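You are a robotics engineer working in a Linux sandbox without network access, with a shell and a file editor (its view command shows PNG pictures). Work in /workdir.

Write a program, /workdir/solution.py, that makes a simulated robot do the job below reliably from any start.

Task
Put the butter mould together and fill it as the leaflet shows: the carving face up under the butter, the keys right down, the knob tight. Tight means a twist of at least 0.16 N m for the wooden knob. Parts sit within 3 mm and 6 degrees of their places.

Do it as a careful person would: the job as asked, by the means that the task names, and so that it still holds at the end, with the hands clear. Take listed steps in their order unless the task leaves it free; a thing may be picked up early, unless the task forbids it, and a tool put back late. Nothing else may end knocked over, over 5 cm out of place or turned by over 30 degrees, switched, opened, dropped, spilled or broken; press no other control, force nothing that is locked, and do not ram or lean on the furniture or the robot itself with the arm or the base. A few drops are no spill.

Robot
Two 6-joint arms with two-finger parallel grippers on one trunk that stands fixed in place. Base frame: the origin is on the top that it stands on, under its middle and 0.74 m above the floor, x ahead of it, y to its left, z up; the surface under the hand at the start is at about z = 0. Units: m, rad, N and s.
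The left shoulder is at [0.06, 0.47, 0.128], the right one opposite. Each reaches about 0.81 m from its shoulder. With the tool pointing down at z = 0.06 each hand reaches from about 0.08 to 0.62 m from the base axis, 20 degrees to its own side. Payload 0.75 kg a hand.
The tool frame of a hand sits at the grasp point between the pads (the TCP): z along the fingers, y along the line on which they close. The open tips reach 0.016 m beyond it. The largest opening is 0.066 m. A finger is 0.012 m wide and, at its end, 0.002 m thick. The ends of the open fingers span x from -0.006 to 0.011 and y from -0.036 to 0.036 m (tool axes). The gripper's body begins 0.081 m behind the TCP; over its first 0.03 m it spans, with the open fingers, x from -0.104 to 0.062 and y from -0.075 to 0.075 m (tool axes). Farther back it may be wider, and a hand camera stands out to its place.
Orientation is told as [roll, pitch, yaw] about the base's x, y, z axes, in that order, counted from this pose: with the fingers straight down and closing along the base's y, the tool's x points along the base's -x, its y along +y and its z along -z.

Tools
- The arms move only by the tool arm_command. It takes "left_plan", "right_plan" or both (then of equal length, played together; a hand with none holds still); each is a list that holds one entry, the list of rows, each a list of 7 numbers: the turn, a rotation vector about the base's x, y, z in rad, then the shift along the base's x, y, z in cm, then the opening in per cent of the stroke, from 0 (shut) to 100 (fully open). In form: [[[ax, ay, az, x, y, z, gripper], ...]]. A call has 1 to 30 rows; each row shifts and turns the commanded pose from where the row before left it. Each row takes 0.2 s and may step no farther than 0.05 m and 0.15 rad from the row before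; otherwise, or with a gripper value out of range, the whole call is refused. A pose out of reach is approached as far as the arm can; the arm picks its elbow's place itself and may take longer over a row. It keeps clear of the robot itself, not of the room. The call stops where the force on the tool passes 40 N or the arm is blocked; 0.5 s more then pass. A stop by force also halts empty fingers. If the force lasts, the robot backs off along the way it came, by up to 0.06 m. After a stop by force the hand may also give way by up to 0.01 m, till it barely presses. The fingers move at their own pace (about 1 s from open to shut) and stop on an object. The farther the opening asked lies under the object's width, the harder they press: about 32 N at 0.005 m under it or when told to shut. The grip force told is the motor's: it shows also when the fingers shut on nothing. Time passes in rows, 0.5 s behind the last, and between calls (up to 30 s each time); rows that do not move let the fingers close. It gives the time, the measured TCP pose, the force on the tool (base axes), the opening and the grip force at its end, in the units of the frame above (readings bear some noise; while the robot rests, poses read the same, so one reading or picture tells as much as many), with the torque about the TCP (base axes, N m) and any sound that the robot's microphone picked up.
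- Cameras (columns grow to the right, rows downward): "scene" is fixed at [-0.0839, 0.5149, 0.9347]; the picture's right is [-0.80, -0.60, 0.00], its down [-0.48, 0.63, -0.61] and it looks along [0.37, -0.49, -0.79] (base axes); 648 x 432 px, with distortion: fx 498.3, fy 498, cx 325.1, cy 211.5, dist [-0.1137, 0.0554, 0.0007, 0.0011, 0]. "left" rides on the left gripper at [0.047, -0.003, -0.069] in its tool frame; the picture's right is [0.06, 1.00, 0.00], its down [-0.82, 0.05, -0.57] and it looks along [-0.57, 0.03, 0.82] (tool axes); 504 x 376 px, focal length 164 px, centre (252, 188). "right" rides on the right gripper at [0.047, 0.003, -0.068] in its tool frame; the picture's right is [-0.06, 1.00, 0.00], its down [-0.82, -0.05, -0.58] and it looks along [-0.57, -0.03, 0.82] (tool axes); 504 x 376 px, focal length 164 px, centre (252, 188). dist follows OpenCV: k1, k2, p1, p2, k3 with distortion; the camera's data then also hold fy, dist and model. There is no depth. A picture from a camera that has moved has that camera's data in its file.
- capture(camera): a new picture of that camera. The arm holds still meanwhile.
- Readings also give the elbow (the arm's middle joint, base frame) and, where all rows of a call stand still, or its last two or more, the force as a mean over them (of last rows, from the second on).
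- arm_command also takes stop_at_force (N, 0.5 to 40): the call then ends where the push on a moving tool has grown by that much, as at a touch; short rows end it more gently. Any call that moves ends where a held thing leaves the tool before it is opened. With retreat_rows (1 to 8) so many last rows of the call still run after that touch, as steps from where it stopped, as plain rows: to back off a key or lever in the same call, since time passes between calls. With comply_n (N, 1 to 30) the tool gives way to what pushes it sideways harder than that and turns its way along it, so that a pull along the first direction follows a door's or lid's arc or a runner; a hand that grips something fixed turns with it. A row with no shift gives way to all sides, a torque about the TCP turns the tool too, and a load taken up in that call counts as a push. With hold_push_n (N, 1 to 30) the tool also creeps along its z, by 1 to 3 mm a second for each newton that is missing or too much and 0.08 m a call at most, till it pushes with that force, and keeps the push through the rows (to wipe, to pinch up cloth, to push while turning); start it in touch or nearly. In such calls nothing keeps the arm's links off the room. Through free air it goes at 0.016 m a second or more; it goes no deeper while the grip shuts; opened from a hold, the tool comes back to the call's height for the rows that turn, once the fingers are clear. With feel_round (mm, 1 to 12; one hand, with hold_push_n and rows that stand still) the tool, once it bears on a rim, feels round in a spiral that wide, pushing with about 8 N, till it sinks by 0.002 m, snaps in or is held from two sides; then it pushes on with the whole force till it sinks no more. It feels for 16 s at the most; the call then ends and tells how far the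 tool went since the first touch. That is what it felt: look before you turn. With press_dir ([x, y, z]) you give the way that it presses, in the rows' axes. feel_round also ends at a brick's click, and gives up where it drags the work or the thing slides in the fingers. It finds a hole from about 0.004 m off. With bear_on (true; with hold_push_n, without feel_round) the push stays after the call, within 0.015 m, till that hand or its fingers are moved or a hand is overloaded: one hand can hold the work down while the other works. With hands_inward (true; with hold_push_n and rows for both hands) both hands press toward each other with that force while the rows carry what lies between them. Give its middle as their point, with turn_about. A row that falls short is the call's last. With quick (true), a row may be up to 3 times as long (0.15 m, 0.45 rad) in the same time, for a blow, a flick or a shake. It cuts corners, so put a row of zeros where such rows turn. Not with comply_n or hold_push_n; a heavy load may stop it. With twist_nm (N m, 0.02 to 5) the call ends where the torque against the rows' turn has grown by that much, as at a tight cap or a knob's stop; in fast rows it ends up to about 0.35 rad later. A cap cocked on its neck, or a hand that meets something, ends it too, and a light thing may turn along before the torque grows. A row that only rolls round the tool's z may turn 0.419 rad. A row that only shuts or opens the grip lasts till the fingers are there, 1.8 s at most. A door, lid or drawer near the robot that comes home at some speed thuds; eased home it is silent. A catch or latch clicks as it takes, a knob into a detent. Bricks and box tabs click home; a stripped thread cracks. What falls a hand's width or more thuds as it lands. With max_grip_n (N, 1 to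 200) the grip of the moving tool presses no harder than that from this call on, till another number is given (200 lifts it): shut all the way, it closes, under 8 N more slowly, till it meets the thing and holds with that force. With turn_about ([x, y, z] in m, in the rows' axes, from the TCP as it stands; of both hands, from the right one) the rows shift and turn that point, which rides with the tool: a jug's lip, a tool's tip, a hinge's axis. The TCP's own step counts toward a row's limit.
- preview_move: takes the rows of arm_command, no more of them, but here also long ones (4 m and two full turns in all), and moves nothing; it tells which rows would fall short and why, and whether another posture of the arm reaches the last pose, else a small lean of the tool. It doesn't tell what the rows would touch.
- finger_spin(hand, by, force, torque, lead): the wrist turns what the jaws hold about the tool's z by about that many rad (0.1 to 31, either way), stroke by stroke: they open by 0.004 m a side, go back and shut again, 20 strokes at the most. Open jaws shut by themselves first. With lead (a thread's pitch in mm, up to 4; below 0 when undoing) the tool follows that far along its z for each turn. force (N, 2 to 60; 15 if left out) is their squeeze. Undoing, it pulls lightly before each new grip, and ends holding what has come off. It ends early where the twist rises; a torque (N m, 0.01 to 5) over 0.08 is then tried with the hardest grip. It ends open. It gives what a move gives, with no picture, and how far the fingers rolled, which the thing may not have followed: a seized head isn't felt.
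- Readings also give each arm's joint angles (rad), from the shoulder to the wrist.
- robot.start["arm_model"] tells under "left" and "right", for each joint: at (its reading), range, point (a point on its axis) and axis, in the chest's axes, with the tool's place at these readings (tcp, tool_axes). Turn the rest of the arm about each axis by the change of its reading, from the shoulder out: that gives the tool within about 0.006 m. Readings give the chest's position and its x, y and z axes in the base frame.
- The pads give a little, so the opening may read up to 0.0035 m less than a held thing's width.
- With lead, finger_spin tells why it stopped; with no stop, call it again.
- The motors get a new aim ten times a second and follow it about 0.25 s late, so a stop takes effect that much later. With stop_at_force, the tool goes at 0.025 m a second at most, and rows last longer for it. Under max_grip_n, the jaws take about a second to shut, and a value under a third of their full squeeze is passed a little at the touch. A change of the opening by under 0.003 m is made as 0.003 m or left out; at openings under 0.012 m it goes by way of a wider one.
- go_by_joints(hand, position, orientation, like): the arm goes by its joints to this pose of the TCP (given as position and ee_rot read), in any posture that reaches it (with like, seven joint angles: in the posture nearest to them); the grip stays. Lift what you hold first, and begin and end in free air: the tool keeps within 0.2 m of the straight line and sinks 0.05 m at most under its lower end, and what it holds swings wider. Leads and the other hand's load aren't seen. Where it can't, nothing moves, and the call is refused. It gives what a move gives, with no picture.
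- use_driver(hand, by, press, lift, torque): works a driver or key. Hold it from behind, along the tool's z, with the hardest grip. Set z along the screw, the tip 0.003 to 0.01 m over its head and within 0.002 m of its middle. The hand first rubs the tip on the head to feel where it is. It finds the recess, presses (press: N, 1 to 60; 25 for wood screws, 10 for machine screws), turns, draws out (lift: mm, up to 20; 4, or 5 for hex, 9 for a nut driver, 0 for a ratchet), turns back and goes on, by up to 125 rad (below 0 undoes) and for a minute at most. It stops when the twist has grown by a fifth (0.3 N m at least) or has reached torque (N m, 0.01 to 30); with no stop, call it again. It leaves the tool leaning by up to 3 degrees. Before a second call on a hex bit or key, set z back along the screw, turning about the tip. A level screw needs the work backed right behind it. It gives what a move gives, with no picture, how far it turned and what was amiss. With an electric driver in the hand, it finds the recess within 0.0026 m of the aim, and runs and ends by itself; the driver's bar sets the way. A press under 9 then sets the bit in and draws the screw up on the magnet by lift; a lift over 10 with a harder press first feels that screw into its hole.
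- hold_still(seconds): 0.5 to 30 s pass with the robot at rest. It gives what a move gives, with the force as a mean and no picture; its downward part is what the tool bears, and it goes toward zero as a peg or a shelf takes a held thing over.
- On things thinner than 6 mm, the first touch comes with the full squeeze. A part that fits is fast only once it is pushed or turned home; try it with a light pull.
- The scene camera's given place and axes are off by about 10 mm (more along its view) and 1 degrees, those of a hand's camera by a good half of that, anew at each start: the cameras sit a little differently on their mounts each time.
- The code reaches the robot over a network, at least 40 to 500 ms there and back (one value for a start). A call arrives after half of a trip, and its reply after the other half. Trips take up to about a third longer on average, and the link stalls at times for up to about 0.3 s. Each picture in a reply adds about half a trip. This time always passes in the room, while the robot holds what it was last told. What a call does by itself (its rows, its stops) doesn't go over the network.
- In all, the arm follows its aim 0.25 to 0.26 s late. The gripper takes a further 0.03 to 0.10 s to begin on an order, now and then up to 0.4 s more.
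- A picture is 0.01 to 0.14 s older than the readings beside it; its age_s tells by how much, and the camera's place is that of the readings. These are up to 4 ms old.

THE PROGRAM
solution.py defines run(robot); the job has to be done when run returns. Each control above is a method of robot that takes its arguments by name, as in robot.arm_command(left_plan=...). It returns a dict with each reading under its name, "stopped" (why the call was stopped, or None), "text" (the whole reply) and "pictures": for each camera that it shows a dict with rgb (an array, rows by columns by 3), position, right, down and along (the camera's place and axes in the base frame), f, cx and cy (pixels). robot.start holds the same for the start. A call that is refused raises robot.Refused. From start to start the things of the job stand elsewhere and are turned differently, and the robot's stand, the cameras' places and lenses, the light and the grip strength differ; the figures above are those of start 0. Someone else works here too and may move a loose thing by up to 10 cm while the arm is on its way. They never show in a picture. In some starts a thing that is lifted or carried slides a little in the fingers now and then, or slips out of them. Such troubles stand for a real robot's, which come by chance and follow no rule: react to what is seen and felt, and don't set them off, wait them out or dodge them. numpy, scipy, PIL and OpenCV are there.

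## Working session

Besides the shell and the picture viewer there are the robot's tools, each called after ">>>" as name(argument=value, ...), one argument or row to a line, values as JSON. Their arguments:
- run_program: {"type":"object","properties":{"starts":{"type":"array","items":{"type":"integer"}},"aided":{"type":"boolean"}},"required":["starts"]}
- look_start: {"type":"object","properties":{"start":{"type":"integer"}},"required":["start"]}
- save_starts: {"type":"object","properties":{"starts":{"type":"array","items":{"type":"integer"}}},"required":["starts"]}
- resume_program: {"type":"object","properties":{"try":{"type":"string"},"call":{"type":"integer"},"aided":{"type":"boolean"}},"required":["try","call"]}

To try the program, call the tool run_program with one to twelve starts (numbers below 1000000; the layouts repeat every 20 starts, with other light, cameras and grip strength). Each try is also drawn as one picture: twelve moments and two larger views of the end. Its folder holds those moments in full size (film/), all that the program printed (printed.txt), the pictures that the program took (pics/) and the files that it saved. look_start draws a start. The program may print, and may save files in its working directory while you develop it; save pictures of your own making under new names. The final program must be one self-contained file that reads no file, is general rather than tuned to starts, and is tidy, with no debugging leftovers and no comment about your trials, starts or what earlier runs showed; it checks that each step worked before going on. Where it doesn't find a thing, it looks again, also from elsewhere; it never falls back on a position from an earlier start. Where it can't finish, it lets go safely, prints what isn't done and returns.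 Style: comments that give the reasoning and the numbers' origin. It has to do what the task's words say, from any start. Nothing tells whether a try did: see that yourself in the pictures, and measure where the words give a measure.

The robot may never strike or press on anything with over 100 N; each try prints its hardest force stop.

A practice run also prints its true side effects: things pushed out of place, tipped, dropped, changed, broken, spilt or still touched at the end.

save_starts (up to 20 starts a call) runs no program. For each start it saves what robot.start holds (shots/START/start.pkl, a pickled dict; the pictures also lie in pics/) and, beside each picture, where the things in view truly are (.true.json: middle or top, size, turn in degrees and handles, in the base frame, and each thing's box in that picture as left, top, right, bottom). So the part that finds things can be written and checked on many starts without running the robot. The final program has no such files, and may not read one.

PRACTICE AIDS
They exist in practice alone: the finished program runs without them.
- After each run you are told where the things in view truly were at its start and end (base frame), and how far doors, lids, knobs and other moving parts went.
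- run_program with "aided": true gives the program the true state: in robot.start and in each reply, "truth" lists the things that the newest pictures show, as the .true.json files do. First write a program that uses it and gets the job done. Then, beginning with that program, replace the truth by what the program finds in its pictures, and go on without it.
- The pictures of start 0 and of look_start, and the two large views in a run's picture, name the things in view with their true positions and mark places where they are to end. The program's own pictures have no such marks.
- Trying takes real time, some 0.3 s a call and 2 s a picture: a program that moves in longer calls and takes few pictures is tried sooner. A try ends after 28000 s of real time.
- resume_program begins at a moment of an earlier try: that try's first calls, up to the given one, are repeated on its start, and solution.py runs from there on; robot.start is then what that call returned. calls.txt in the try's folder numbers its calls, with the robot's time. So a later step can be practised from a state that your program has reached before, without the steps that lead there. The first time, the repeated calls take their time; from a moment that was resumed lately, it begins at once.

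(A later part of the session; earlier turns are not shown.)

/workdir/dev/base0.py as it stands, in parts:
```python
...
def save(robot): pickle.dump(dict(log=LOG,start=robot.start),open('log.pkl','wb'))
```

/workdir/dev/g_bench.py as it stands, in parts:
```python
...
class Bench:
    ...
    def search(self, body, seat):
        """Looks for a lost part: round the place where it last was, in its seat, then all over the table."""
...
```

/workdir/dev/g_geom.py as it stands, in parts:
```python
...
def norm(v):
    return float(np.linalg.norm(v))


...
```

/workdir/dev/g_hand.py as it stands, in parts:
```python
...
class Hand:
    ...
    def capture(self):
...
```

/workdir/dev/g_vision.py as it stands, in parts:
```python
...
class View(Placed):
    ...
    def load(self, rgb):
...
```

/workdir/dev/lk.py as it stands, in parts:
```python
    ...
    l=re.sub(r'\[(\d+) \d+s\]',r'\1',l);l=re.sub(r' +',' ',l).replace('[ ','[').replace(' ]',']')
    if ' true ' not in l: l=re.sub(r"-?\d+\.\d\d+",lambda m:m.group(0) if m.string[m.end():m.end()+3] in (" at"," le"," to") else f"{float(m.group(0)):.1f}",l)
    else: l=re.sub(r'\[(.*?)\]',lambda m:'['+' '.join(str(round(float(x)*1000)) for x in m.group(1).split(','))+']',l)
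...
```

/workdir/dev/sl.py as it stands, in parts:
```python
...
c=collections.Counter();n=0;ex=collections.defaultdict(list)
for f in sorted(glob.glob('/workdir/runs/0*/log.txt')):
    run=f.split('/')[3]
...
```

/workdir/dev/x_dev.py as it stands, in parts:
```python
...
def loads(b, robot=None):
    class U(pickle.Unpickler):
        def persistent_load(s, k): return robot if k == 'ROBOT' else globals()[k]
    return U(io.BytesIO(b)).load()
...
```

```bash
cd /workdir; python3 - <<'E'
import glob,json,numpy as np
from PIL import Image,ImageDraw
def frames(s):
    d=f'runs/059_start{s}'
    fs=sorted([f for f in glob.glob(d+'/pics/*.png') if 'scene' not in f],key=lambda f:int(f.split('/')[-1].split('_')[0]))
    J=[json.load(open(f[:-3]+'json')) for f in fs];end=np.array(J[-1]['position'])
    return [f for f,j in zip(fs,J) if np.linalg.norm(np.array(j['position'])-end)<0.09 and j['right'][1]>0.9]
num=lambda f:int(f.split('/')[-1].split('_')[0])
sel=[]
for s in (191,196):
    fs=[f for f in frames(s) if 440<num(f)<600]; print(s,[num(f) for f in fs])
    sel+=[fs[i] for i in np.linspace(0,len(fs)-1,5).astype(int)]
sel+=[glob.glob(f'runs/059_start192/pics/{n}_*.png')[0] for n in (476,505,507,511,516,518,522,527,529,533)]
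W,H=300,205;im=Image.new('RGB',(W*5,H*4))
for i,f in enumerate(sel):
    p=Image.open(f).convert('RGB').crop((132,42,372,206)).resize((W,H),Image.BICUBIC).point(lambda v:255*(v/255)**0.75)
    ImageDraw.Draw(p).text((4,4),f[14:17]+' '+f.split('/')[-1],fill=(0,255,255));im.paste(p,(i%5*W,i//5*H))
im.save('pics/b059.png')
E
grep -n "def confirm" -A32 dev/g_job.py | cut -d- -f2- | cut -c1-125; grep -n "def drop_butter\|def .*butter" -A42 dev/g_job.py | cut -d- -f2- | cut -c1-125 | head -60
```

```text
191 [441, 484, 518, 520, 555]
196 [490, 525, 527, 530, 539, 542, 552, 555, 564, 599]
509:    def put_butter(self, seat):
        """There is no room for the fingers in the mould, so the butter slides down the last 29 mm alone."""
        low = lifted(seat, 29)
        self.lead_into_mould(BUTTER, 48, 50.5, low)
        self.settle(low, 0, 7)
        self.release(seat, 4 * MM)
        # It bounces as it lands, and has 3 mm of play.
        butter = self.seated(BUTTER)[0]
        for _ in range(4):
            miss = -self.butter_offset(butter)
            if norm(miss) < 2 * MM:
                return
            self.drag(apply(butter.T, 38 * MM * Z), self.plinth.T[:3, :3] @ miss)

523:    def butter_offset(self, butter):
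        """How far the butter lies from the middle of the mould, to about 0.5 mm.

        A wall's rim is easily taken for its edge, so the fit sets out from all four corners. Its round
        edges fade into the walls' shade: the fit errs by 0.4 mm, and shows 0.6 of an offset along y.
        """
        views, butter.local = self.inspect(self.hand), butter.seat
        guesses = [butter.T @ pose([x * MM, y * MM, 0]) for x in (-2.5, 2.5) for y in (-2, 2)]
        best_fit(butter, PLAY[BUTTER], views, [butter], 4, self.others(butter), guesses)
        return (butter.local[:3, 3] - 0.4 * MM) * [1, 1 / 0.6, 0]

    def drag(self, top, step):
        """Presses the shut fingers on a thing's top with about 3 N, and slides it along by step."""
        hand = self.hand
        hand.grip(0)
        T = shifted(hand.T, top - apply(hand.T, TIP))
        hand.move(lifted(T, 12))
        self.look(hand)
        for depth in np.arange(-3, 8, 1.5):
            hand.move(lifted(T, -depth), pace=0.004)
            if depth > 1 and (hand.T - T)[2, 3] / MM + depth > 2.5:
                break
        # The arm's give and the pads' creep use up 2.5 mm of the stroke.
        hand.move(shifted(lifted(T, -depth), step + 2.5 * MM * unit(step)), pace=0.01)
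        hand.shift(35 * MM * Z)

    def lay_presser(self, seat):
        self.lead_into_mould(PRESSER, 49, 51.5, seat)
        self.settle(seat, 1.5, 4)
        self.release(seat)

    def on_stud(self, height, turn=0.0):
        """The knob's pose so many mm above its seat, after this much of a stroke."""
        return lifted(self.stud, height - PITCH * turn / (2 * np.pi)) @ pose(yaw=-turn)

    def around(self, height, turn=0.0):
        return self.plinth.T @ self.on_stud(height, turn) @ UPRIGHT

    def stroke(self, height, *turns):
        self.hand.move(*[self.around(height, turn) for turn in np.linspace(*turns, 5)[1:]], pace=0.014)

    def find_stud(self, views):
        """The presser has 2 mm of play. Its edges are easily taken for the mould's, so only its boss is fitted."""
```

View /workdir/pics/b059.png

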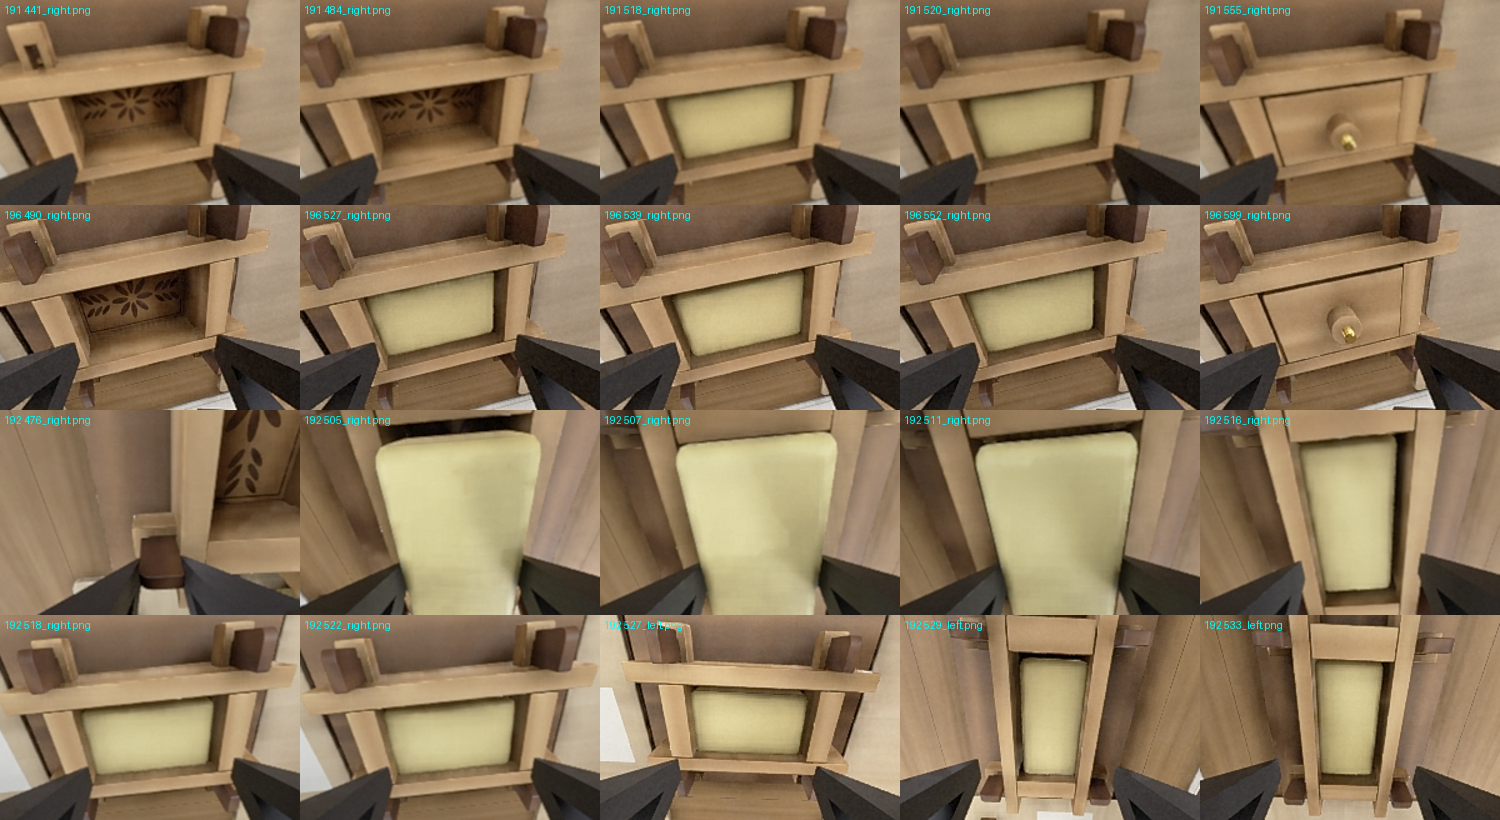

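```bash
cd /workdir; sed -n 20,133p dev/g_job.py
```

```text
        return pose(Y * along * MM + Z * (self.height if abs(tilt) < 75 else self.low) - R @ self.tip, R)


def from_aside(camera):
    """From 55 mm to one side, the camera sees past a part to its foot."""
    return max(55 - abs(camera[1, 3]) / MM, 0) / 10


def with_an_end(camera):
    """Only an end shows where a side board is along its length; the picture spans 49 degrees up and down."""
    ends = apply(inv(camera), np.array([[0, -90, 62], [0, 90, 62]]) * MM)
    return max(np.arctan2(-ends[:, 1], ends[:, 2]).max() / DEG - 43, 0)


def leaning_back(camera):
    """Leaning back by 10 degrees, the camera clears the end boards even if the block pivots in the fingers."""
    return max(np.arcsin(-camera[2, 2]) / DEG - 45, 0) / 4


GRASPS = {END_BOARD: Grasp(56, 56, 66, from_aside, low=14),  # above or below the tenons
          BLOCK: Grasp(54.6, 4, 66, leaning_back, along=(-10, 10)),  # the camera then ends beyond an end board
          # A side board pivots as it slides on, and stalls if a finger then meets an end board.
          SIDE_BOARD: Grasp(12, 45, 30, with_an_end, along=(-30, -20, -10, 10, 20, 30), care=1.5),
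          KEY: Grasp(19, 59, 36, from_aside, turns=[0]),
          BUTTER: Grasp(52, 26, 66, from_aside, force=5.5),  # it dents from about 7 N on
          PRESSER: Grasp(22, 20, 40, from_aside),
          KNOB: Grasp(36, 22, 52, turns=range(0, 360, 30), tip=TIP * Z)}
TILTS, STEEP = range(-45, 46, 5), range(-55, 56, 5)  # of the tool against the part's z
STANDOFF = 0.06
AWKWARD = 8  # a plan's cost; the usual ones are under 5
ORIGIN = np.zeros(3)


def back(T, distance):
    """The tool's pose T, drawn back along the fingers."""
    return T @ pose(-distance * Z)


def lifted(T, height):
    return shifted(T, height * MM * Z)


class Worker(Bench):
    """Takes parts and leads them into their places. Its goals are poses in the plinth's frame.

    The arm is soft, about 1.2 N for each mm by which it is held back, and the plinth slides at 3 to 4 N.
    Its force readings are far coarser than that, so a touch is told by how far the arm lags.
    """

    def __init__(self, robot):
        super().__init__(robot)
        self.trim = ORIGIN  # makes up for the way the arm misses its aim at present
        self.reviewed, self.views = True, []  # whether the mould has been checked, and in which views

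    @property
    def held(self):
        return self.on_plinth(self.hand.load)

    # ------------------------------------------------------------ choosing a grasp

    def strain(self, hand, poses, opening, body):
        """A cost for going through these poses of the tool: infinite if one is out of reach or not clear."""
        cost, q = 0.0, None
        for T in poses:
            q = hand.solve(T, q)
            if q is None or min(q[2], q[4]) < 0.25:
                return np.inf
            # A nearly straight elbow makes the arm imprecise, and the wrist should keep off its stops.
            spare = (hand.chain.range[:, 1] - np.abs(q))[[3, 5]].min()
            cost = max(cost, 20 * (0.75 - q[2]), 10 * (0.3 - spare))
        room = min(self.room(hand, T, opening, [*self.others(body), self.leaflet, TRUNK]) for T in poses)
        return cost + max(8 - room / MM, 0) * GRASPS[body.shape].care if room > 0 else np.inf

    def best_route(self, hand, body, G, routes):
        """The cost of the route that is easiest with the grasp G, and that route."""
        def cost(route):
            poses = [self.plinth.T @ T @ G for T in route]
            return self.strain(hand, [*poses, back(poses[-1], 0.03)], GRASPS[body.shape].width + 8 * MM, body)
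        return min(((cost(route), route) for route in routes), key=first)

    def plan(self, hand, body, routes, tilts):
        """The best (cost, turn of the part's own axes, grasp) for taking it along one of the routes."""
        grasp, best, options = GRASPS[body.shape], (np.inf, None, None), []
        for flip, tilt, along in itertools.product((-1, 1), tilts, grasp.along):
            G = grasp.pose(flip, tilt, along)
            sight = grasp.view(G @ hand.mount) if grasp.view else 0
            options.append((((tilt - np.mean(tilts)) / 30) ** 2 + abs(along) / 30 + sight, G))

        def taking(T):
            return self.strain(hand, [T, back(T, STANDOFF), lifted(T, 40)], grasp.opening, body)

        for cost, G in sorted(options, key=first):
            if cost < best[0]:
                here, turn = min((taking(body.T @ pose(yaw=t * DEG) @ G), t * DEG) for t in grasp.turns)
                if cost + here < best[0]:
                    best = min(best, (cost + here + self.best_route(hand, body, G, routes)[0], turn, G), key=first)
        return best

    def choose(self, shape, routes, hands, tilts):
        """The best plan for a part of this shape, with its hand and part. The first hand is preferred."""
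        for hand in self.hands:
            if hand.load and hand.load.shape is shape:
                cost = self.best_route(hand, hand.load, hand.grasp, routes)[0]
                return cost if hand in hands else np.inf, 0.0, hand.grasp, hand, hand.load
        # One that lies on the mould is in the way, so it comes first.
        loose = [b for b in self.loose(shape) if b.carrier] or self.loose(shape)
        best = np.inf, None, None, None, None
        for hand in hands:
            if not hand.load and best[0] > AWKWARD:
                best = min(best, *[(*self.plan(hand, b, routes, tilts), hand, b) for b in loose], key=first)
        return best

    # ------------------------------------------------------------ taking
```

```bash
cd /workdir; sed -n 283,392p dev/g_job.py; grep -n "def confirm\|def best_fit\|^PLAY\|^MATCH\|def find_seated\|def search" dev/g_*.py
```

```text
        hand.grip(hand.width + play)
        hand.back_off()
        self.review([self.watch(hand)], body)

    def movable(self, body):
        """Whether a seated part could be knocked out of its place, since the next part does not hold it yet."""
        lock = {END_BOARD: SIDE_BOARD, BLOCK: SIDE_BOARD, SIDE_BOARD: KEY, PRESSER: KNOB}.get(body.shape)
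        return lock is not None and all(clearance(body, other) > 3 * MM for other in self.seated(lock))

    def review(self, views=(), newest=None):
        """Checks the newest part of the mould and the movable ones, from more sides if one looks doubtful."""
        hand = self.lookout()
        views = [*views, *self.inspect(hand)]
        parts = [b for b in self.seated() if b is newest or self.movable(b)]
        doubtful = [b for b in parts if accord(views, [b], self.others(b)) < MATCH]
        if doubtful:
            views += self.inspect(hand, (-90, 90))
        for body in parts:
            if body is newest or body in doubtful:
                self.confirm(views, body)
        self.reviewed, self.views = True, views

    def set_down(self, T):
        """Stands the load at T, off the mould."""
        hand = self.hand
        self.hover(lambda: lifted(T, 8))
        self.feed(lambda depth: lifted(T, -depth), -Z, (-4, 0, 3))
        self.look(hand)
        hand.relax()
        body = hand.hand_off()
        hand.grip(GRASPS[body.shape].opening)
        hand.back_off(0.045)
        self.check_loose(hand, body, spread([1, 1, 0.5], [0.3, 0.3, 1]))

    def put_back(self):
        """Returns whatever the hands hold to where it was taken from, or else to the free table."""
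        for hand in sorted(self.hands, key=lambda h: h is not self.hand):
            if body := hand.load:
                self.use(hand)
                source = inv(self.plinth.T) @ body.source
                choices = [[[lifted(source, 40), source]], self.ways_to_table(body.shape),
                           self.ways_to_table(body.shape, lean_of(body))]
                ways = [self.best_route(hand, body, hand.grasp, routes) for routes in choices if routes]
                self.set_down(min(ways, key=lambda way: way[0] == np.inf)[1][-1])

    def recover(self):
        """Gets the hand clear after a step has failed, and finds out whether it still has its load."""
        hand, self.reviewed = self.hand, not self.seated()
        if hand.load:
            try:
                hand.grip(0)
            except Trouble:
                self.lose(hand.hand_off())
        if hand.load:
            self.lift()
            # A part may have shifted in the fingers in a way that the pictures do not make out.
            hand.load.failures += 1
            if (hand.load.score < 0.4 or hand.load.failures % 2 == 0) and hand.load.shape not in SLENDER:
                self.put_back()
        else:
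            hand.grip(max(hand.width + 10 * MM, hand.opening))
            if apply(hand.T, TIP)[2] < self.ceiling:
                hand.back_off()
        hand.sync()


# ---------------------------------------------------------------- the leaflet's steps

PITCH = 1.25  # mm, of the stud's thread: the knob sinks 1.05 mm in a stroke of 5.3 rad
TURN = 5.2  # a stroke, with the last joint's zero in its middle; that joint's stops are at 3.05
UPRIGHT = GRASPS[KNOB].pose(1, 0)
RIM = 62  # mm, the mould's height above the plinth


class Job(Worker):
    def __init__(self, robot):
        super().__init__(robot)
        self.steps = [*[(END_BOARD, place(0, end * SLOT_Y, -8), self.set_end_board) for end in (-1, 1)],
                      (BLOCK, place(0, 0, 0), self.lay_block),
                      *[(SIDE_BOARD, place(side * 34, 0, 0), self.slide_side_board) for side in (1, -1)],
                      *[(KEY, place(side * 49.5, end * SLOT_Y, 8, np.arccos(side)), self.drive_key)
                        for end in (1, -1) for side in (1, -1)],
                      (BUTTER, place(0, 0, 12), self.put_butter),
                      (PRESSER, place(0, 0, 50), self.lay_presser),
                      (KNOB, place(0, 0, 82), self.screw_knob)]
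        self.stud = None  # the knob's pose at the foot of the stud, turned as when a stroke begins

    def due(self):
        return [step for step in self.steps if all(body.seat is not step[1] for body in self.bodies)]

    def advance(self):
        """Does the next thing that is due. Tells whether there was one."""
        if not self.mapped:
            self.survey()
        elif self.astray:
            self.search_mould()
        elif self.lost and self.lookout().load:
            self.put_back()
        elif self.lost:
            body = self.lost[0]
            seat = next(seat for shape, seat, _ in self.due() if shape is body.shape)
            self.search(body, lifted(seat, 7) if body.shape is KNOB else seat)  # a knob drops as far as the thread
        elif not self.reviewed:
            self.review()
        elif self.due():
            _, seat, step = self.due()[0]
            step(seat)
        else:
            return False
        return True
dev/g_bench.py:9:PLAY = {BUTTER: spread([2.5, 2, 0.3], [0.3, 0.3, 2]), PRESSER: spread([0.6, 0.6, 0.5], [0.5, 0.5, 1]),
dev/g_bench.py:11:MATCH = 0.5  # right fits have a support of 0.6 to 0.9, wrong ones under 0.4
dev/g_bench.py:298:    def search(self, body, seat):
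dev/g_bench.py:314:    def search_mould(self):
dev/g_bench.py:436:    def confirm(self, views, body):
dev/g_vision.py:82:    def search(self, reach):
dev/g_vision.py:168:def best_fit(item, doubt, views, bodies, reach, hiding=(), guesses=(), judge=support):
```

```bash
cd /workdir; sed -n 296,314p dev/g_bench.py; sed -n 340,470p dev/g_bench.py
```

```text
        return good

    def search(self, body, seat):
        """Looks for a lost part: round the place where it last was, in its seat, then all over the table."""
        last = body.T[:3, 3] * [1, 1, 0]
        hands = self.empty_hands(last)
        if self.locate(body, self.look_round(hands[0], last, 0.18), last, 0.13):
            return
        if norm((self.plinth.T @ seat - body.T)[:2, 3]) < 0.1 and self.has_dropped_in(hands[0], body, seat):
            return
        for hand in hands:
            views = [self.glance(hand, self.plinth.T[:3, 3], outlook) for outlook in OUTLOOKS]
            for view in views:
                self.register(hand, view)
            if self.locate(body, views, apply(self.plinth.T, hand.sign * 0.27 * Y), 0.3):
                return
        raise Trouble(f"the {body.name} was not found")

    def search_mould(self):
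    def look(self, hand, unsure=()):
        """Takes a picture and updates the poses of the hand and its load; the unsure bodies may have moved."""
        view = hand.capture()
        hand.mask(view, hand.load)
        self.register(hand, view, unsure)
        hand.trust(view)
        if hand.load:
            self.check_hold(hand, view)
            hand.mask(view, hand.load)
        return view

    def check_hold(self, hand, view):
        """Finds how the load lies in the fingers. A picture tells little along its line of sight, so the
        load is given only the freedom that it has: it shifts as it is taken, slides down as it is
        carried, and pivots about the fingertips at a touch.
        """
        load, mould = hand.load, self.seated()
        held, tips = load.T, apply(hand.T, TIP)
        axes = np.c_[held[:3, 0], np.cross(Z, held[:3, 0]), Z]
        hand.mask(view)
        behind, sure = evidence([view], [self.plinth, *mould], self.others(load, self.plinth, *mould))

        def judge(*scene):
            """The load cannot hide a clear edge of the mould, nor lie beside the fingers."""
            own, hidden = matches(*scene), np.maximum(2 * sure[load.hides(view.T[:3, 3], behind)] - 1, 0)
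            return (own.sum() - hidden.sum()) / (len(own) + 10) - (load.depth(tips[None])[0] < -2 * MM)

        def attempt(shift, turn, slides=(), pivots=()):
            turns = [axes[:, 0] * angle for angle in pivots]
            if load.shape is KNOB:  # its outline is the same however it leans
                turn, turns = 0.01, []
            elif load.shape is PRESSER:  # it may also turn about its round boss
                turn, turns = [*turn[:2], 2], turns + [Z * angle for angle in (-10, -5, 5, 10)]
            guesses = [shifted(held, -z * MM * Z) for z in slides]
            guesses += [pose(tips, rot(t * DEG)) @ pose(-tips) @ held for t in turns]
            load.T, doubt = held, spread(shift, turn, axes, tips - held[:3, 3])
            return best_fit(load, doubt, [view], [load], 6, mould, guesses, judge)[0], load.T

        before = judge([view], [load], mould)
        if load.grounded:
            score, T = attempt([0.4, 0.7, 0.01], [0.01, 0.01, 0.7])
        elif load.fresh:
            score, T = attempt([0.4, 1, 2], [2, 0.5, 0.5], (4, 8))
        elif min(clearance(load, body) for body in (self.plinth, *mould)) < 3 * MM:
            score, T = attempt([0.1, 0.15, 2], [2, 0.15, 0.15], [-4], (-8, -4, 4, 8))
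        else:
            score, T = attempt([0.1, 0.15, 3], [0.3, 0.15, 0.15], (4, 8))
        if score < min(load.score - 0.12, 0.55) and not load.grounded:
            wide = attempt([0.1, 2, 4], [5, 0.15, 0.15], (-4, 12, 16), range(-36, 37, 8))
            if wide[0] > score + 0.15:
                score, T = wide
        # What the picture shows poorly would wander if every fit were taken; a true shift gains over 0.03 a mm.
        jump = np.linalg.norm(apply(T, load.shape.corners) - apply(held, load.shape.corners), axis=1).max() / MM
        margin = 0.02 if load.fresh else np.clip(0.027 * jump, 0.02, 0.25)
        load.score, load.T = (score, T) if score > before + margin else (before, held)
        load.fresh = False

    def check_loose(self, hand, body, doubt):
        """Looks at a part that lies loose, and gives it up for lost if it is not as it was."""
        view, others = self.look(hand, [body]), self.others(body)
        usual, body.score = body.score, best_fit(body, doubt, [view], [body], 6, others)[0]
        if body.score < min(0.65 * usual, 0.55):
            self.lose(body)
            raise Trouble(f"the {body.name} is not where it was")

    def watch(self, hand):
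        """A look at the mould. Its parts have some play, and a push may have slid all of it."""
        parts = self.seated()
        view = self.look(hand)
        mould = [self.plinth, *(b for b in parts if b.shape in (END_BOARD, SIDE_BOARD))]
        rest = self.others(*mould, hand.load)
        before, score = self.plinth.T, accord([view], mould, rest)
        if score < MATCH:
            doubt = STANDING * 2 ** 2
            if best_fit(self.plinth, doubt, [view], mould, 8, rest, scatter(before, doubt, 12))[0] < score + 0.1:
                self.plinth.T = before
        last = {b: b.T for b in parts}
        for body in parts:
            body.local = body.seat
        free = {view: spread(0.7, 0.2), self.plinth: spread([1, 1, 0.01], [0.01, 0.01, 0.3]),
                **{b: PLAY.get(b.shape, SEATED) for b in parts}}
        fit([view], self.others(hand.load), free, 4, guess=last)
        hand.trust(view)
        view.ride(self.plinth)  # so that it still suits the mould after later fits
        self.plinth.score = accord([view], mould, rest)
        # A push slides it by a few mm; a longer way must be seen clearly.
        if self.plinth.score < (0.35 if norm((self.plinth.T - before)[:3, 3]) < 6 * MM else 0.65):
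            self.astray = True
            raise Trouble("the mould is not as it was")
        return view

    def inspect(self, hand, yaws=(0,)):
        """Looks at the mould from above; at a yaw of 0 its length lies across the picture."""
        above = (self.plinth.T @ place(-5, 0, 80))[:3, 3]
        return [self.watch(hand) for yaw in yaws if self.overlook(hand, above, 0.06, yaw * DEG)]

    def confirm(self, views, body):
        """Checks that a part is in its seat: if it looks doubtful, whether another pose suits better."""
        others, home = self.others(body), self.plinth.T @ body.seat
        body.score = accord(views, [body], others)
        if body.score > 0.65:
            return
        probe, mould = Body(body.shape, body.T), [b for b in self.seated() if b is not body]
        overlap = {b: min(clearance(body, b), 0) - 2 * MM for b in others}

        def tally(*_):
            """Counts for the whole mould, since the part hides some of it. A third of all points match by chance."""
            if any(clearance(probe, b) < overlap[b] for b in others):
                return -np.inf
            return (matches(views, [probe, *mould], self.others(body, *mould)) - 0.5).sum()

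        seated, count = tally(), len(matches(views, [body], others))
        doubt = spread([4, 4, 6], [12, 4, 4], home[:3, :3], home[:3, :3] @ body.shape.centre)
        guesses = [shifted(T, 8 * MM * Z) for T in scatter(home, doubt, 16)]
        gain = best_fit(probe, doubt, views, [probe], 6, others, guesses, tally)[0] - seated
        off = norm(apply(probe.T, body.shape.centre) - apply(home, body.shape.centre))
        score = support(views, [probe], others)
        if gain > 0.1 * count + 6 and off > 3.5 * MM and score >= MATCH:
            body.T, body.seat, body.score = probe.T, None, score
            raise Trouble(f"the {body.name} is not in its seat")
        if body.score < 0.4:
            self.lose(body)
            raise Trouble(f"the {body.name} is not to be seen in the mould")
```

```bash
cd /workdir; cat > solution.py <<'E'
def run(robot):
    for t in robot.start.get("truth", []):
        if t["name"].split()[0] in ("butter", "mould", "presser", "carved"):
            print(t)
    for cam in ("left", "right", "scene"):
        r = robot.capture(camera=cam)
        print(cam, [(t["name"], t.get("centre")) for t in r.get("truth", []) if t["name"] in ("butter block", "mould plinth")])
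E
sed -n '478,480p;495,497p' runs/059_start192/calls.txt | cut -c1-90
```

```text
478 955.3 s arm_command
479 955.6 s capture
480 963.1 s arm_command
495 1012.4 s capture
496 1015.1 s arm_command
497 1015.4 s capture
```

>>> resume_program(
  try="059_start192",
  call=479,
  aided=true,
)

```text
start 192: the program ran to its end; ended at 958 s after 3 calls; force stops 0; side effects: none; picture: runs/060_start192/film.png
truly, at the start (base frame, m): mould plinth middle [0.335, 0.015, 0.011], turned -90.0 degrees; end board middle [0.302, 0.25, 0.045], turned -90.0 degrees; side board middle [0.262, 0.38, 0.041], turned -90.0 degrees; end board middle [0.302, 0.18, 0.045], turned -90.0 degrees; side board middle [0.347, 0.38, 0.041], turned -90.0 degrees; walnut key middle [0.251, -0.155, 0.046], turned -90.0 degrees; walnut key middle [0.25, -0.215, 0.046], turned -90.0 degrees; walnut key middle [0.25, -0.275, 0.046], turned -90.0 degrees; walnut key middle [0.25, -0.335, 0.046], turned -90.0 degrees; carved block middle [0.468, 0.261, 0.016], turned 127.0 degrees; butter block middle [0.404, -0.15, 0.029], turned 176.0 degrees; presser plate middle [0.346, -0.379, 0.032], turned -77.0 degrees; wooden knob middle [0.438, -0.272, 0.027], turned -167.0 degrees; mould board middle [0.362, 0.31, 0.011], turned -90.0 degrees; butter board middle [0.362, -0.28, 0.016], turned -90.0 degrees; butter mould leaflet middle [0.635, 0.015, 0.133], turned -90.0 degrees
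truly, at the end (base frame, m): mould plinth middle [0.335, 0.016, 0.011], turned -90.0 degrees; end board middle [0.335, -0.043, 0.049], turned -90.0 degrees; side board middle [0.371, 0.015, 0.053], turned -90.0 degrees; end board middle [0.336, 0.075, 0.049], turned -90.0 degrees; side board middle [0.301, 0.015, 0.053], turned -90.0 degrees; walnut key middle [0.387, 0.074, 0.066], turned -90.0 degrees; walnut key middle [0.285, 0.075, 0.066], turned 90.0 degrees; walnut key middle [0.386, -0.043, 0.066], turned -90.0 degrees; walnut key middle [0.285, -0.043, 0.066], turned 90.0 degrees; carved block middle [0.335, 0.016, 0.028], turned 90.0 degrees; butter block middle [0.339, 0.014, 0.053], turned 90.0 degrees; presser plate middle [0.346, -0.379, 0.032], turned -77.0 degrees; wooden knob middle [0.438, -0.272, 0.027], turned -167.0 degrees; butter board middle [0.362, -0.28, 0.016], turned -90.0 degrees; butter mould leaflet middle [0.635, 0.015, 0.133], turned -90.0 degrees; mould board middle [0.362, 0.31, 0.011], turned -90.0 degrees
{'name': 'mould plinth', 'centre': [0.335, 0.016, 0.011], 'size': [0.22, 0.18, 0.022], 'yaw': -90.0, 'tilt': 0, 'foot_top_z': [0.0, 0.022]}
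{'name': 'carved block', 'centre': [0.335, 0.016, 0.028], 'size': [0.099, 0.055, 0.012], 'yaw': 90.0, 'tilt': 0, 'foot_top_z': [0.022, 0.034]}
{'name': 'butter block', 'centre': [0.339, 0.014, 0.053], 'size': [0.096, 0.052, 0.038], 'yaw': 90.0, 'tilt': 0, 'foot_top_z': [0.034, 0.072]}
{'name': 'presser plate', 'centre': [0.346, -0.379, 0.032], 'size': [0.098, 0.054, 0.044], 'yaw': -77.0, 'tilt': 0, 'foot_top_z': [0.01, 0.054]}
{'name': 'butter board', 'centre': [0.362, -0.28, 0.016], 'size': [0.35, 0.33, 0.032], 'yaw': -90.0, 'tilt': 0, 'foot_top_z': [0.0, 0.032]}
{'name': 'butter mould leaflet', 'centre': [0.635, 0.015, 0.133], 'size': [0.42, 0.193, 0.265], 'yaw': -90.0, 'tilt': 0, 'foot_top_z': [0.0, 0.265]}
{'name': 'mould board', 'centre': [0.362, 0.31, 0.011], 'size': [0.35, 0.33, 0.022], 'yaw': -90.0, 'tilt': 0, 'foot_top_z': [0.0, 0.022]}
left [('mould plinth', [0.335, 0.016, 0.011]), ('butter block', [0.339, 0.014, 0.053])]
right [('mould plinth', [0.335, 0.016, 0.011]), ('butter block', [0.339, 0.014, 0.053])]
scene [('mould plinth', [0.335, 0.016, 0.011]), ('butter block', [0.339, 0.014, 0.053])]
```

```bash
cd /workdir; cp old/final_059.py solution.py
```

```text
(no output)
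```

```bash
cd /workdir; cmp solution.py old/final_059.py && echo restored; cat dev/bt2.py; echo; for r in 057 058; do python3 dev/bt2.py $r 2>&1 | cut -c1-200; done; grep -n "def lookout" -A12 dev/g_bench.py; grep -n "def loose" -A4 dev/g_bench.py; grep -n "def use" -A12 dev/g_bench.py; grep -n "def has_dropped_in" -A16 dev/g_bench.py; grep -n "butter" dev/x_dev.py
```

```text
restored
exec(open('/workdir/dev/lib.py').read())
for run in sys.argv[1:]:
    V=loads(open(rundir(run)+'/views.pkl','rb').read());pl=None;print(run)
    for i,e in enumerate(V):
        t={x['name']:x for x in e['truth'] or []};pl=t.get('mould plinth',pl)
        if e['label'].startswith('knob') and 'butter block' in t:
            f=lambda n:' '.join(f'{x:+.0f}' for x in (np.array(t[n]['centre'])-pl['centre'])*1000) if n in t else '-'
            if 'wooden knob' in t and norm(np.array(t['wooden knob']['centre'][:2])-pl['centre'][:2])<0.02: print(' ',e['call'],'bu',f('butter block'),'| pr',f('presser plate'),'| kn',f('wooden knob'))

057
  601 bu +0 +1 +42 | pr +1 +2 +83 | kn +1 +0 +146
  603 bu +0 +1 +42 | pr +1 +2 +83 | kn +0 +1 +150
  605 bu +0 +1 +42 | pr +1 +2 +83 | kn +1 -1 +126
  613 bu +0 +0 +42 | pr +2 +0 +83 | kn +1 +0 +117
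  616 bu +0 +0 +42 | pr +0 +0 +84 | kn +0 +0 +117
  621 bu +0 +0 +42 | pr +0 +0 +83 | kn +0 +0 +116
  631 bu +0 +0 +42 | pr +0 -1 +83 | kn +0 -1 +115
  647 bu +0 +0 +42 | pr +0 +0 +83 | kn +0 +0 +114
  659 bu +0 +0 +42 | pr +0 +1 +83 | kn +0 +1 +113
  673 bu +0 +0 +42 | pr +0 +0 +83 | kn +0 +0 +112
  685 bu +0 +0 +42 | pr +0 +0 +83 | kn +0 +0 +111
  701 bu +0 +0 +42 | pr +0 -1 +83 | kn +0 -1 +110
  721 bu +0 +0 +42 | pr -1 -1 +83 | kn -1 -1 +110
  723 bu +0 +0 +42 | pr -1 -1 +83 | kn -1 -1 +110
058
  639 bu +1 -1 +42 | pr +2 +1 +83 | kn +0 -1 +147
  641 bu +1 -1 +42 | pr +2 +1 +83 | kn +1 +3 +147
  643 bu +1 -1 +42 | pr +2 +1 +83 | kn +2 +2 +128
  651 bu +1 -1 +40 | pr +2 +0 +80 | kn +3 +1 +118
  654 bu +1 -2 +42 | pr +2 +0 +83 | kn +2 +0 +116
  659 bu +1 -2 +42 | pr +1 +0 +83 | kn +1 +0 +116
  673 bu +1 -2 +42 | pr +0 +0 +83 | kn +0 +0 +115
  685 bu +1 -2 +42 | pr +0 +1 +83 | kn +0 +1 +114
  697 bu +1 -2 +42 | pr +1 +1 +83 | kn +1 +1 +113
  711 bu +1 -2 +42 | pr -1 +0 +83 | kn -1 +0 +112
  723 bu +1 -2 +42 | pr +0 +0 +83 | kn +0 +0 +111
  735 bu +1 -2 +42 | pr +0 +0 +83 | kn +0 +0 +110
  760 bu +1 -2 +42 | pr -1 +0 +83 | kn -1 +0 +110
  762 bu +1 -2 +42 | pr -1 +0 +83 | kn -1 +0 +110
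109:    def lookout(self):
110-        """The hand to look with: an empty one, if possible the one at work."""
111-        return max(self.hands, key=lambda h: (not h.load, h is self.hand))
112-
113-    def overlook(self, hand, point, distance, yaw=0.0, sink=False):
114-        """Points the hand down at the point, leaning no more than its reach needs. Tells if it can.
115-
116-        Unless told to sink, it stays as high as things swing.
117-        """
118-        axis = np.cross(unit((point - hand.chain.point[0]) * [1, 1, 0]), Z)
119-        obstacles = [self.leaflet, TRUNK, *self.bodies * sink]
120-        for lean in range(0, 50, 5):
121-            R = rot(axis * lean * DEG) @ rot(Z * yaw) @ DOWN
84:    def loose(self, shape):
85-        return [b for b in self.bodies if b.seat is None and b.shape is shape]
86-
87-    def on_plinth(self, body):
88-        return inv(self.plinth.T) @ body.T
104:    def use(self, hand):
105-        """One arm works at a time, while the other waits out of its way."""
106-        self.park(self.right if hand is self.left else self.left)
107-        self.hand = hand
108-
109-    def lookout(self):
110-        """The hand to look with: an empty one, if possible the one at work."""
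111-        return max(self.hands, key=lambda h: (not h.load, h is self.hand))
112-
113-    def overlook(self, hand, point, distance, yaw=0.0, sink=False):
114-        """Points the hand down at the point, leaning no more than its reach needs. Tells if it can.
115-
116-        Unless told to sink, it stays as high as things swing.
325:    def has_dropped_in(self, hand, body, seat):
326-        """Takes a lost part back if it is clearly seen in its seat, or next to that."""
327-        views = self.inspect(hand, (0, -90, 90))
328-        body.ride(self.plinth)
329-        self.regain(body, self.plinth.T @ seat)
330-        body.seat = seat
331-        fit(views, [body], {body: PLAY.get(body.shape, SEATED)}, 4, self.others(body))
332-        with contextlib.suppress(Trouble):
333-            self.confirm(views, body)
334-        if body in self.bodies and support(views, [body], self.others(body)) < 0.55:
335-            self.lose(body)
336-        return body in self.bodies
337-
338-    # ------------------------------------------------------------ keeping track
339-
340-    def look(self, hand, unsure=()):
341-        """Takes a picture and updates the poses of the hand and its load; the unsure bodies may have moved."""
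90:        if s.seated(BUTTER) and not s.seated(PRESSER): note('butter est', r[:2] / MM, 'is', (np.array(N.get('butter block', np.nan)) - N.get('mould plinth', np.nan)) / MM)
91:    wrap_method(Job, 'butter_offset', _bt)
```

```bash
cd /workdir; cat > dev/bt3.py <<'E'
import glob,re,sys,numpy as np
exec(open('/workdir/dev/lib.py').read())
for d in sorted(sum([glob.glob(f'/workdir/runs/{r}_*') for r in sys.argv[1:]],[])):
    try: V=loads(open(d+'/views.pkl','rb').read())
    except Exception: continue
    est=[re.sub(r'\s+',' ',l[l.index('butter est')+11:]).strip() for l in open(d+'/log.txt') if 'butter est' in l]
    est=[re.sub(r'-?\d+\.\d*',lambda m:f'{float(m.group(0)):.1f}'.replace('.0',''),e).replace('[ ','[').replace(' ]',']') for e in est]
    pl=None;seq={}
    for e in V:
        t={x['name']:x for x in e['truth'] or []};pl=t.get('mould plinth',pl)
        if 'butter block' in t and 'mould plinth' in t:
            o=(np.array(t['butter block']['centre'])-pl['centre'])*1000
            if o[2]<45 and abs(o[0])<9 and abs(o[1])<9: seq.setdefault(e['label'].split()[0][:3],[]).append(o[:2])
    f=lambda k,n:' '.join(f'{x:+.1f}' for x in np.mean(seq[k][-n:],0)) if k in seq else '-'
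    print(d.split('/')[-1].replace('_start','_'),' > '.join(est),'| but',f('but',1),'| pre',f('pre',4),'| kno',f('kno',4))
E
python3 dev/bt3.py 052 054 055 057 058 | cut -c1-210
```

```text
052_105 [-2.5 -1.6] is [-3 -2 42] > [1.5 2.1] is [1 2 42] > [0.3 -0.6] is [-1 -1 42] | but -1.0 -1.0 | pre -1.0 -1.0 | kno +0.0 -1.3
052_106 [-1.2 0.5] is [-1 0 42] | but -1.0 +0.0 | pre -1.0 +0.0 | kno -1.0 -1.0
052_116 [-2.3 -2.1] is [-3 -3 42] > [-1 0.2] is [-1 0 42] | but -1.0 +0.0 | pre -1.0 -1.0 | kno +0.0 -1.0
052_117 [1 -1.6] is [1 -2 42] | but +1.0 -2.0 | pre +0.5 -2.0 | kno +1.0 -2.0
052_118 [-0 -0.6] is [-1 -1 42] | but -1.0 -1.0 | pre -1.0 -1.0 | kno -1.0 -2.0
052_119 [-2.6 1.4] is [-2 0 42] > [-2.3 1.2] is [-2 0 42] > [1 0.9] is [1 0 42] | but +1.0 +0.0 | pre +1.0 -1.0 | kno +0.0 +0.0
052_120 [0.1 1.2] is [-1 1 42] | but -1.0 +1.0 | pre +0.0 +0.5 | kno +1.0 +1.5
052_121 [-0.8 2.2] is [1 2 42] > [1.8 -1.4] is [2 -1 42] > [1.9 -0.1] is [2 0 42] | but +2.0 +0.0 | pre +2.0 -0.2 | kno +2.5 -0.2
052_122 [0.5 0.2] is [0 1 42] | but +0.0 +1.0 | pre +0.0 +0.0 | kno +0.0 -1.0
052_123 [-3.5 -2.3] is [-4 -2 42] > [-0.1 1.6] is [0 2 42] | but +0.0 +2.0 | pre -0.8 +0.0 | kno +0.8 -1.0
054_124 [2.1 -0.9] is [2 0 42] > [1.6 -1.7] is [2 -2 42] > [1.6 -1.1] is [2 -2 42] | but +2.0 -2.0 | pre +2.0 -2.0 | kno +2.0 -1.8
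054_129 [-3.6 -3.2] is [-3 -2 42] > [0.9 2.2] is [1 2 42] > [0 -0.3] is [0 0 42] | but +0.0 +0.0 | pre -1.0 +0.0 | kno +0.0 +0.0
054_130  | but - | pre - | kno -
054_134 [-2.6 0.5] is [-3 1 42] > [-1.9 1.3] is [-1 1 42] > [0.2 0.8] is [-1 0 42] | but -1.0 +0.0 | pre -1.0 +0.0 | kno +0.0 +0.5
054_135 [-1.5 -0.7] is [-1 0 42] | but -1.0 +0.0 | pre -1.0 -1.0 | kno -2.0 -1.0
054_136 [2.3 -0.9] is [1 -2 42] > [2.1 -0.1] is [1 -1 42] > [-0.8 -0.7] is [-1 -1 42] | but -1.0 -1.0 | pre -1.0 -2.0 | kno +0.0 -2.3
054_137 [-0.3 -3.2] is [-1 -3 42] > [0.2 -0.2] is [0 0 42] | but +0.0 +0.0 | pre +0.0 -1.0 | kno +2.0 -1.0
054_138 [-2.9 -0.4] is [-2 -1 42] > [0.2 1.6] is [0 1 42] | but +0.0 +1.0 | pre +0.0 -0.5 | kno +0.0 +0.0
055_139 [-1.1 -1.6] is [-1 -2 42] | but -1.0 -2.0 | pre -1.0 -1.3 | kno -1.0 +0.0
055_140 [-0 0.4] is [-1 1 42] | but -1.0 +1.0 | pre -0.3 +0.0 | kno +0.0 +1.0
055_141 [-2.6 -1.7] is [-3 -3 42] > [0.4 1.9] is [0 1 42] | but +0.0 +1.0 | pre +0.0 -0.3 | kno +2.0 -1.0
055_143  | but - | pre - | kno -
055_149 [-2 -0.7] is [-3 0 42] > [-0.5 1.4] is [0 2 42] | but +0.0 +2.0 | pre -0.5 +0.0 | kno -0.3 +1.0
055_150 [-2.3 -1.2] is [-3 -2 42] > [0.8 1.4] is [0 1 42] | but +0.0 +1.0 | pre +0.0 -1.0 | kno +0.0 -0.5
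055_151 [-0.8 -0.4] is [-1 -1 42] | but -1.0 -1.0 | pre -1.0 -1.0 | kno +0.0 -2.3
055_154 [1.4 -0.3] is [0 1 42] | but +0.0 +1.0 | pre +0.0 +0.0 | kno +0.5 +0.0
057_159 [-2.1 -3.6] is [-3 -2 42] > [-0.2 1.6] is [0 2 42] | but +0.0 +2.0 | pre +0.0 +1.0 | kno +1.0 +2.0
057_161 [0.3 0.6] is [0 0 42] | but +0.0 +0.0 | pre +0.0 -1.0 | kno +1.0 -1.0
057_165 [-0.9 0.1] is [-1 -1 42] | but -1.0 -1.0 | pre -1.0 -1.0 | kno -2.0 +0.0
057_166 [0.9 1.7] is [0 1 42] | but +0.0 +1.0 | pre +0.0 +1.0 | kno +1.0 -0.2
057_167 [0.1 -0.2] is [0 0 42] | but +0.0 +0.0 | pre +0.0 +0.0 | kno +3.0 +2.5
057_168 [0.7 -2.2] is [0 -2 42] > [0.6 -1] is [0 -1 42] | but +0.0 -1.0 | pre +0.0 -1.0 | kno +0.0 -1.5
057_169 [-3.1 -0.9] is [-3 -1 42] > [0.8 0.3] is [0 0 42] | but +0.0 +0.0 | pre +0.5 -0.5 | kno +0.0 +0.0
057_170 [-3.5 -2.3] is [-4 -2 42] > [0.2 1.9] is [0 2 42] | but +0.0 +2.0 | pre +0.0 +0.5 | kno +0.0 +0.0
057_171 [-1.5 -1.8] is [-3 -3 42] > [-0.7 1.4] is [-1 0 42] | but -1.0 +0.0 | pre -1.0 +0.0 | kno +0.0 -2.0
057_172 [0.3 -0.6] is [0 -1 42] | but +0.0 -1.0 | pre +0.0 -1.0 | kno +0.8 -1.0
058_159 [-1.2 -1] is [-1 -1 42] | but -1.0 -1.0 | pre -1.0 -1.0 | kno -1.5 -1.0
058_166 [-2.8 -0] is [-4 0 42] > [0.2 1.5] is [0 1 42] | but +0.0 +1.0 | pre +0.0 +1.0 | kno +0.0 +1.0
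058_167 [-2.9 -2.4] is [-3 -2 42] > [0.4 1.4] is [1 1 42] | but +1.0 +1.0 | pre +1.0 +1.0 | kno -1.0 +1.8
058_174 [-2.3 -1.4] is [-2 -1 42] > [1.1 2.3] is [1 2 42] > [-0.1 -1.8] is [0 -1 42] | but +0.0 -1.0 | pre +0.0 -1.0 | kno +1.0 +1.0
058_175 [1.5 -0.5] is [1 -1 42] | but +1.0 -1.0 | pre +1.0 -1.0 | kno +1.0 -2.0
058_176 [2.4 -0.8] is [0 -2 42] > [1.3 -0.8] is [-1 -2 42] | but -1.0 -2.0 | pre -1.0 -2.3 | kno +1.0 -2.3
058_178 [0.5 -0.1] is [0 0 42] | but +0.0 +0.0 | pre +0.8 -1.0 | kno +0.0 -2.2
058_179 [-0.6 -0.3] is [-1 0 42] | but -1.0 +0.0 | pre -1.0 +0.8 | kno +1.0 +2.0
058_180 [-1.4 -0.5] is [-2 0 42] | but -2.0 +0.0 | pre -1.3 +0.0 | kno -1.0 +0.2
058_189 [-3.6 -2.5] is [-3 -2 42] > [0.5 2] is [1 2 42] > [0.4 -2.2] is [1 -2 42] > [0.4 1.2] is [1 1 42] | but +1.0 +1.0 | pre +0.5 +0.5 | kno +1.8 +2.3
```

```bash
cd /workdir; cat > dev/bt4.py <<'E'
import glob,re,sys,numpy as np
rows=[]
for d in sorted(sum([glob.glob(f'/workdir/runs/{r}_*') for r in sys.argv[1:]],[])):
    try: L=open(d+'/log.txt').read().split('\n')
    except Exception: continue
    s=int(d.split('start')[1])%20;y0=-85 if s in(0,7,9,14,19) else 65 if s in(11,15,16) else 15
    idx=[i for i,l in enumerate(L) if 'butter est' in l]
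    E=[np.array([float(x) for x in re.findall(r'-?\d+\.?\d*',L[i].split('butter est')[1])[:2]]) for i in idx]
    for k in range(len(E)-1):
        h=[m.group(1) for l in L[idx[k]:idx[k+1]] if (m:=re.search(r'move ([lr]) ',l))][0]
        r=np.array([275,y0+(470 if h=='r' else -470)],float);r/=np.linalg.norm(r);R=np.array([r,[-r[1],r[0]]])
        u=-E[k]/np.linalg.norm(E[k]);cmd=-E[k]+2.5*u;act=E[k+1]-E[k]
        rows.append((*(R@u),*(R@(cmd-act)),*(R@act),h=='r'))
A=np.array(rows);print(len(A),'right:',A[:,6].sum())
mv=np.hypot(A[:,4],A[:,5])>1
for name,M in(('all',A),('moved',A[mv])):
    for j,n in((2,'radial'),(3,'tangential')):
        X=np.c_[M[:,:2],np.ones(len(M))];c=np.linalg.lstsq(X,M[:,j],rcond=None)[0];print(name,n,c.round(2),'rms',(M[:,j]-X@c).std().round(2),'now',np.sqrt(((M[:,j]-2.5*M[:,j-2])**2).mean()).round(2))
E
python3 dev/bt4.py 052 054 055 057 058; sed -n 80,96p dev/x_dev.py; grep -n "def inspect" -B1 -A5 dev/g_bench.py | head -3; sed -n 113,132p dev/g_bench.py; grep -n "def lead_into_mould" -A26 dev/g_job.py; grep -n "def locate" -A42 dev/g_bench.py | grep -n "ride\|carrier"
```

```text
34 right: 34.0
all radial [ 1.34  0.32 -0.19] rms 0.73 now 1.27
all tangential [-0.79  3.4   0.44] rms 0.85 now 1.2
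moved radial [ 1.35  0.43 -0.19] rms 0.72 now 1.33
moved tangential [-0.82  2.98  0.35] rms 0.75 now 1.0
        if getattr(judge, '__name__', '') == 'judge' and len(guesses) < 8: return bf(item, doubt, views, bodies, reach, hiding, guesses, judge)
        T = item.T; b = judge(views, bodies, hiding) if judge is not support else 0
        r = bf(item, doubt, views, bodies, reach, hiding, guesses, judge)
        if isinstance(item, Body) and guesses: note('wide', NAMES.get(item.shape, item.name), f'{float(b):.2f} to {r[0]:.2f} at', gap(item.T, T) / np.repeat([MM, DEG], 3))
        return r
    def _thread(s, r):
        note('thread', r, (s.held - s.stud)[:3, 3] / MM, [(t['name'].split()[0], t['centre']) for t in LOG['truth'] or [] if t['name'] in ('wooden knob', 'presser plate')])
    wrap_method(Job, 'takes_thread', _thread)
    def _bt(s, r, *a):
        N = {t['name']: t['centre'] for t in LOG['truth'] or []}
        if s.seated(BUTTER) and not s.seated(PRESSER): note('butter est', r[:2] / MM, 'is', (np.array(N.get('butter block', np.nan)) - N.get('mould plinth', np.nan)) / MM)
    wrap_method(Job, 'butter_offset', _bt)
    wrap_method(Bench, 'search_mould', lambda s, r: note('mould found', s.plinth.T[:3, 3] / MM, yaw_of(s.plinth.T) / DEG))
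    wrap_method(Job, 'poise', lambda s, r, T: note('poised', (s.hand.T - T)[:3, 3] / MM))
    wrap_method(Hand, 'roll', lambda s, r, a: note(f'roll {a:.2f} shifted', (s.T - LOG['T'])[:3, 3] / MM, f'tw {s.twist:.2f} w {s.width / MM:.1f}'), lambda s, a: LOG.update(T=s.T))
    wrap_method(Bench, 'confirm', lambda s, r, v, b: note('confirmed', b.name, f'{b.score:.2f} at n', len(matches(v, [b], s.others(b)))))
    def _mv(s, r, *T, n='', **k):
430-
431:    def inspect(self, hand, yaws=(0,)):
432-        """Looks at the mould from above; at a yaw of 0 its length lies across the picture."""
    def overlook(self, hand, point, distance, yaw=0.0, sink=False):
        """Points the hand down at the point, leaning no more than its reach needs. Tells if it can.

        Unless told to sink, it stays as high as things swing.
        """
        axis = np.cross(unit((point - hand.chain.point[0]) * [1, 1, 0]), Z)
        obstacles = [self.leaflet, TRUNK, *self.bodies * sink]
        for lean in range(0, 50, 5):
            R = rot(axis * lean * DEG) @ rot(Z * yaw) @ DOWN
            T = pose(point - distance * R[:, 2], R)
            q = hand.solve(T)
            if q is not None and q[2] > 0.7 and self.room(hand, T, STROKE, obstacles) > 0.01:
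                self.use(hand)
                hand.opening = hand.opening if hand.load else STROKE
                hand.travel(T, self.ceiling, sink)
                return True
        return False

    def look_round(self, hand, point, distance, unsure=(), sink=False):
        """Views of the point from three sides."""
492:    def lead_into_mould(self, shape, half, wall, T):
493-        """Puts one end of a part in, clear of the wall, then moves it up to that wall and lowers the other.
494-
495-        half is half its length, wall how far out that end is aimed (mm; the wall is at 50), T its goal.
496-        """
497-        def tipped(end, y, z, angle):
498-            return place(0, end * y, z) @ pose(R=rot(-end * angle * DEG * X)) @ pose(-end * half * MM * Y)
499-
500-        routes = {end: [tipped(end, 44, RIM + 25, 8), tipped(end, 44, RIM - 6, 8), T] for end in (-1, 1)}
501-        end = 1 if self.fetch(shape, list(routes.values()), self.hands[::-1]) is routes[1] else -1
502-        self.hover(lambda: tipped(end, 44, RIM + 9, 8))
503-        self.enter(lambda depth: tipped(end, 44, RIM - depth, 8), -Z, [X], end * half * MM * Y)
504-        self.bring(tipped(end, wall, RIM - 6, 8), tipped(end, wall, RIM - 8, 0), pace=0.002)
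505-        self.watch(self.hand)
506-        if apply(self.held, np.outer([-half, half], MM * Y))[:, 2].max() > place(0, 0, RIM - 3)[2, 3]:
507-            raise Trouble(f"an end of the {NAMES[shape]} has caught on the rim")
508-
509-    def put_butter(self, seat):
510-        """There is no room for the fingers in the mould, so the butter slides down the last 29 mm alone."""
511-        low = lifted(seat, 29)
512-        self.lead_into_mould(BUTTER, 48, 50.5, low)
513-        self.settle(low, 0, 7)
514-        self.release(seat, 4 * MM)
515-        # It bounces as it lands, and has 3 mm of play.
516-        butter = self.seated(BUTTER)[0]
517-        for _ in range(4):
518-            miss = -self.butter_offset(butter)
```

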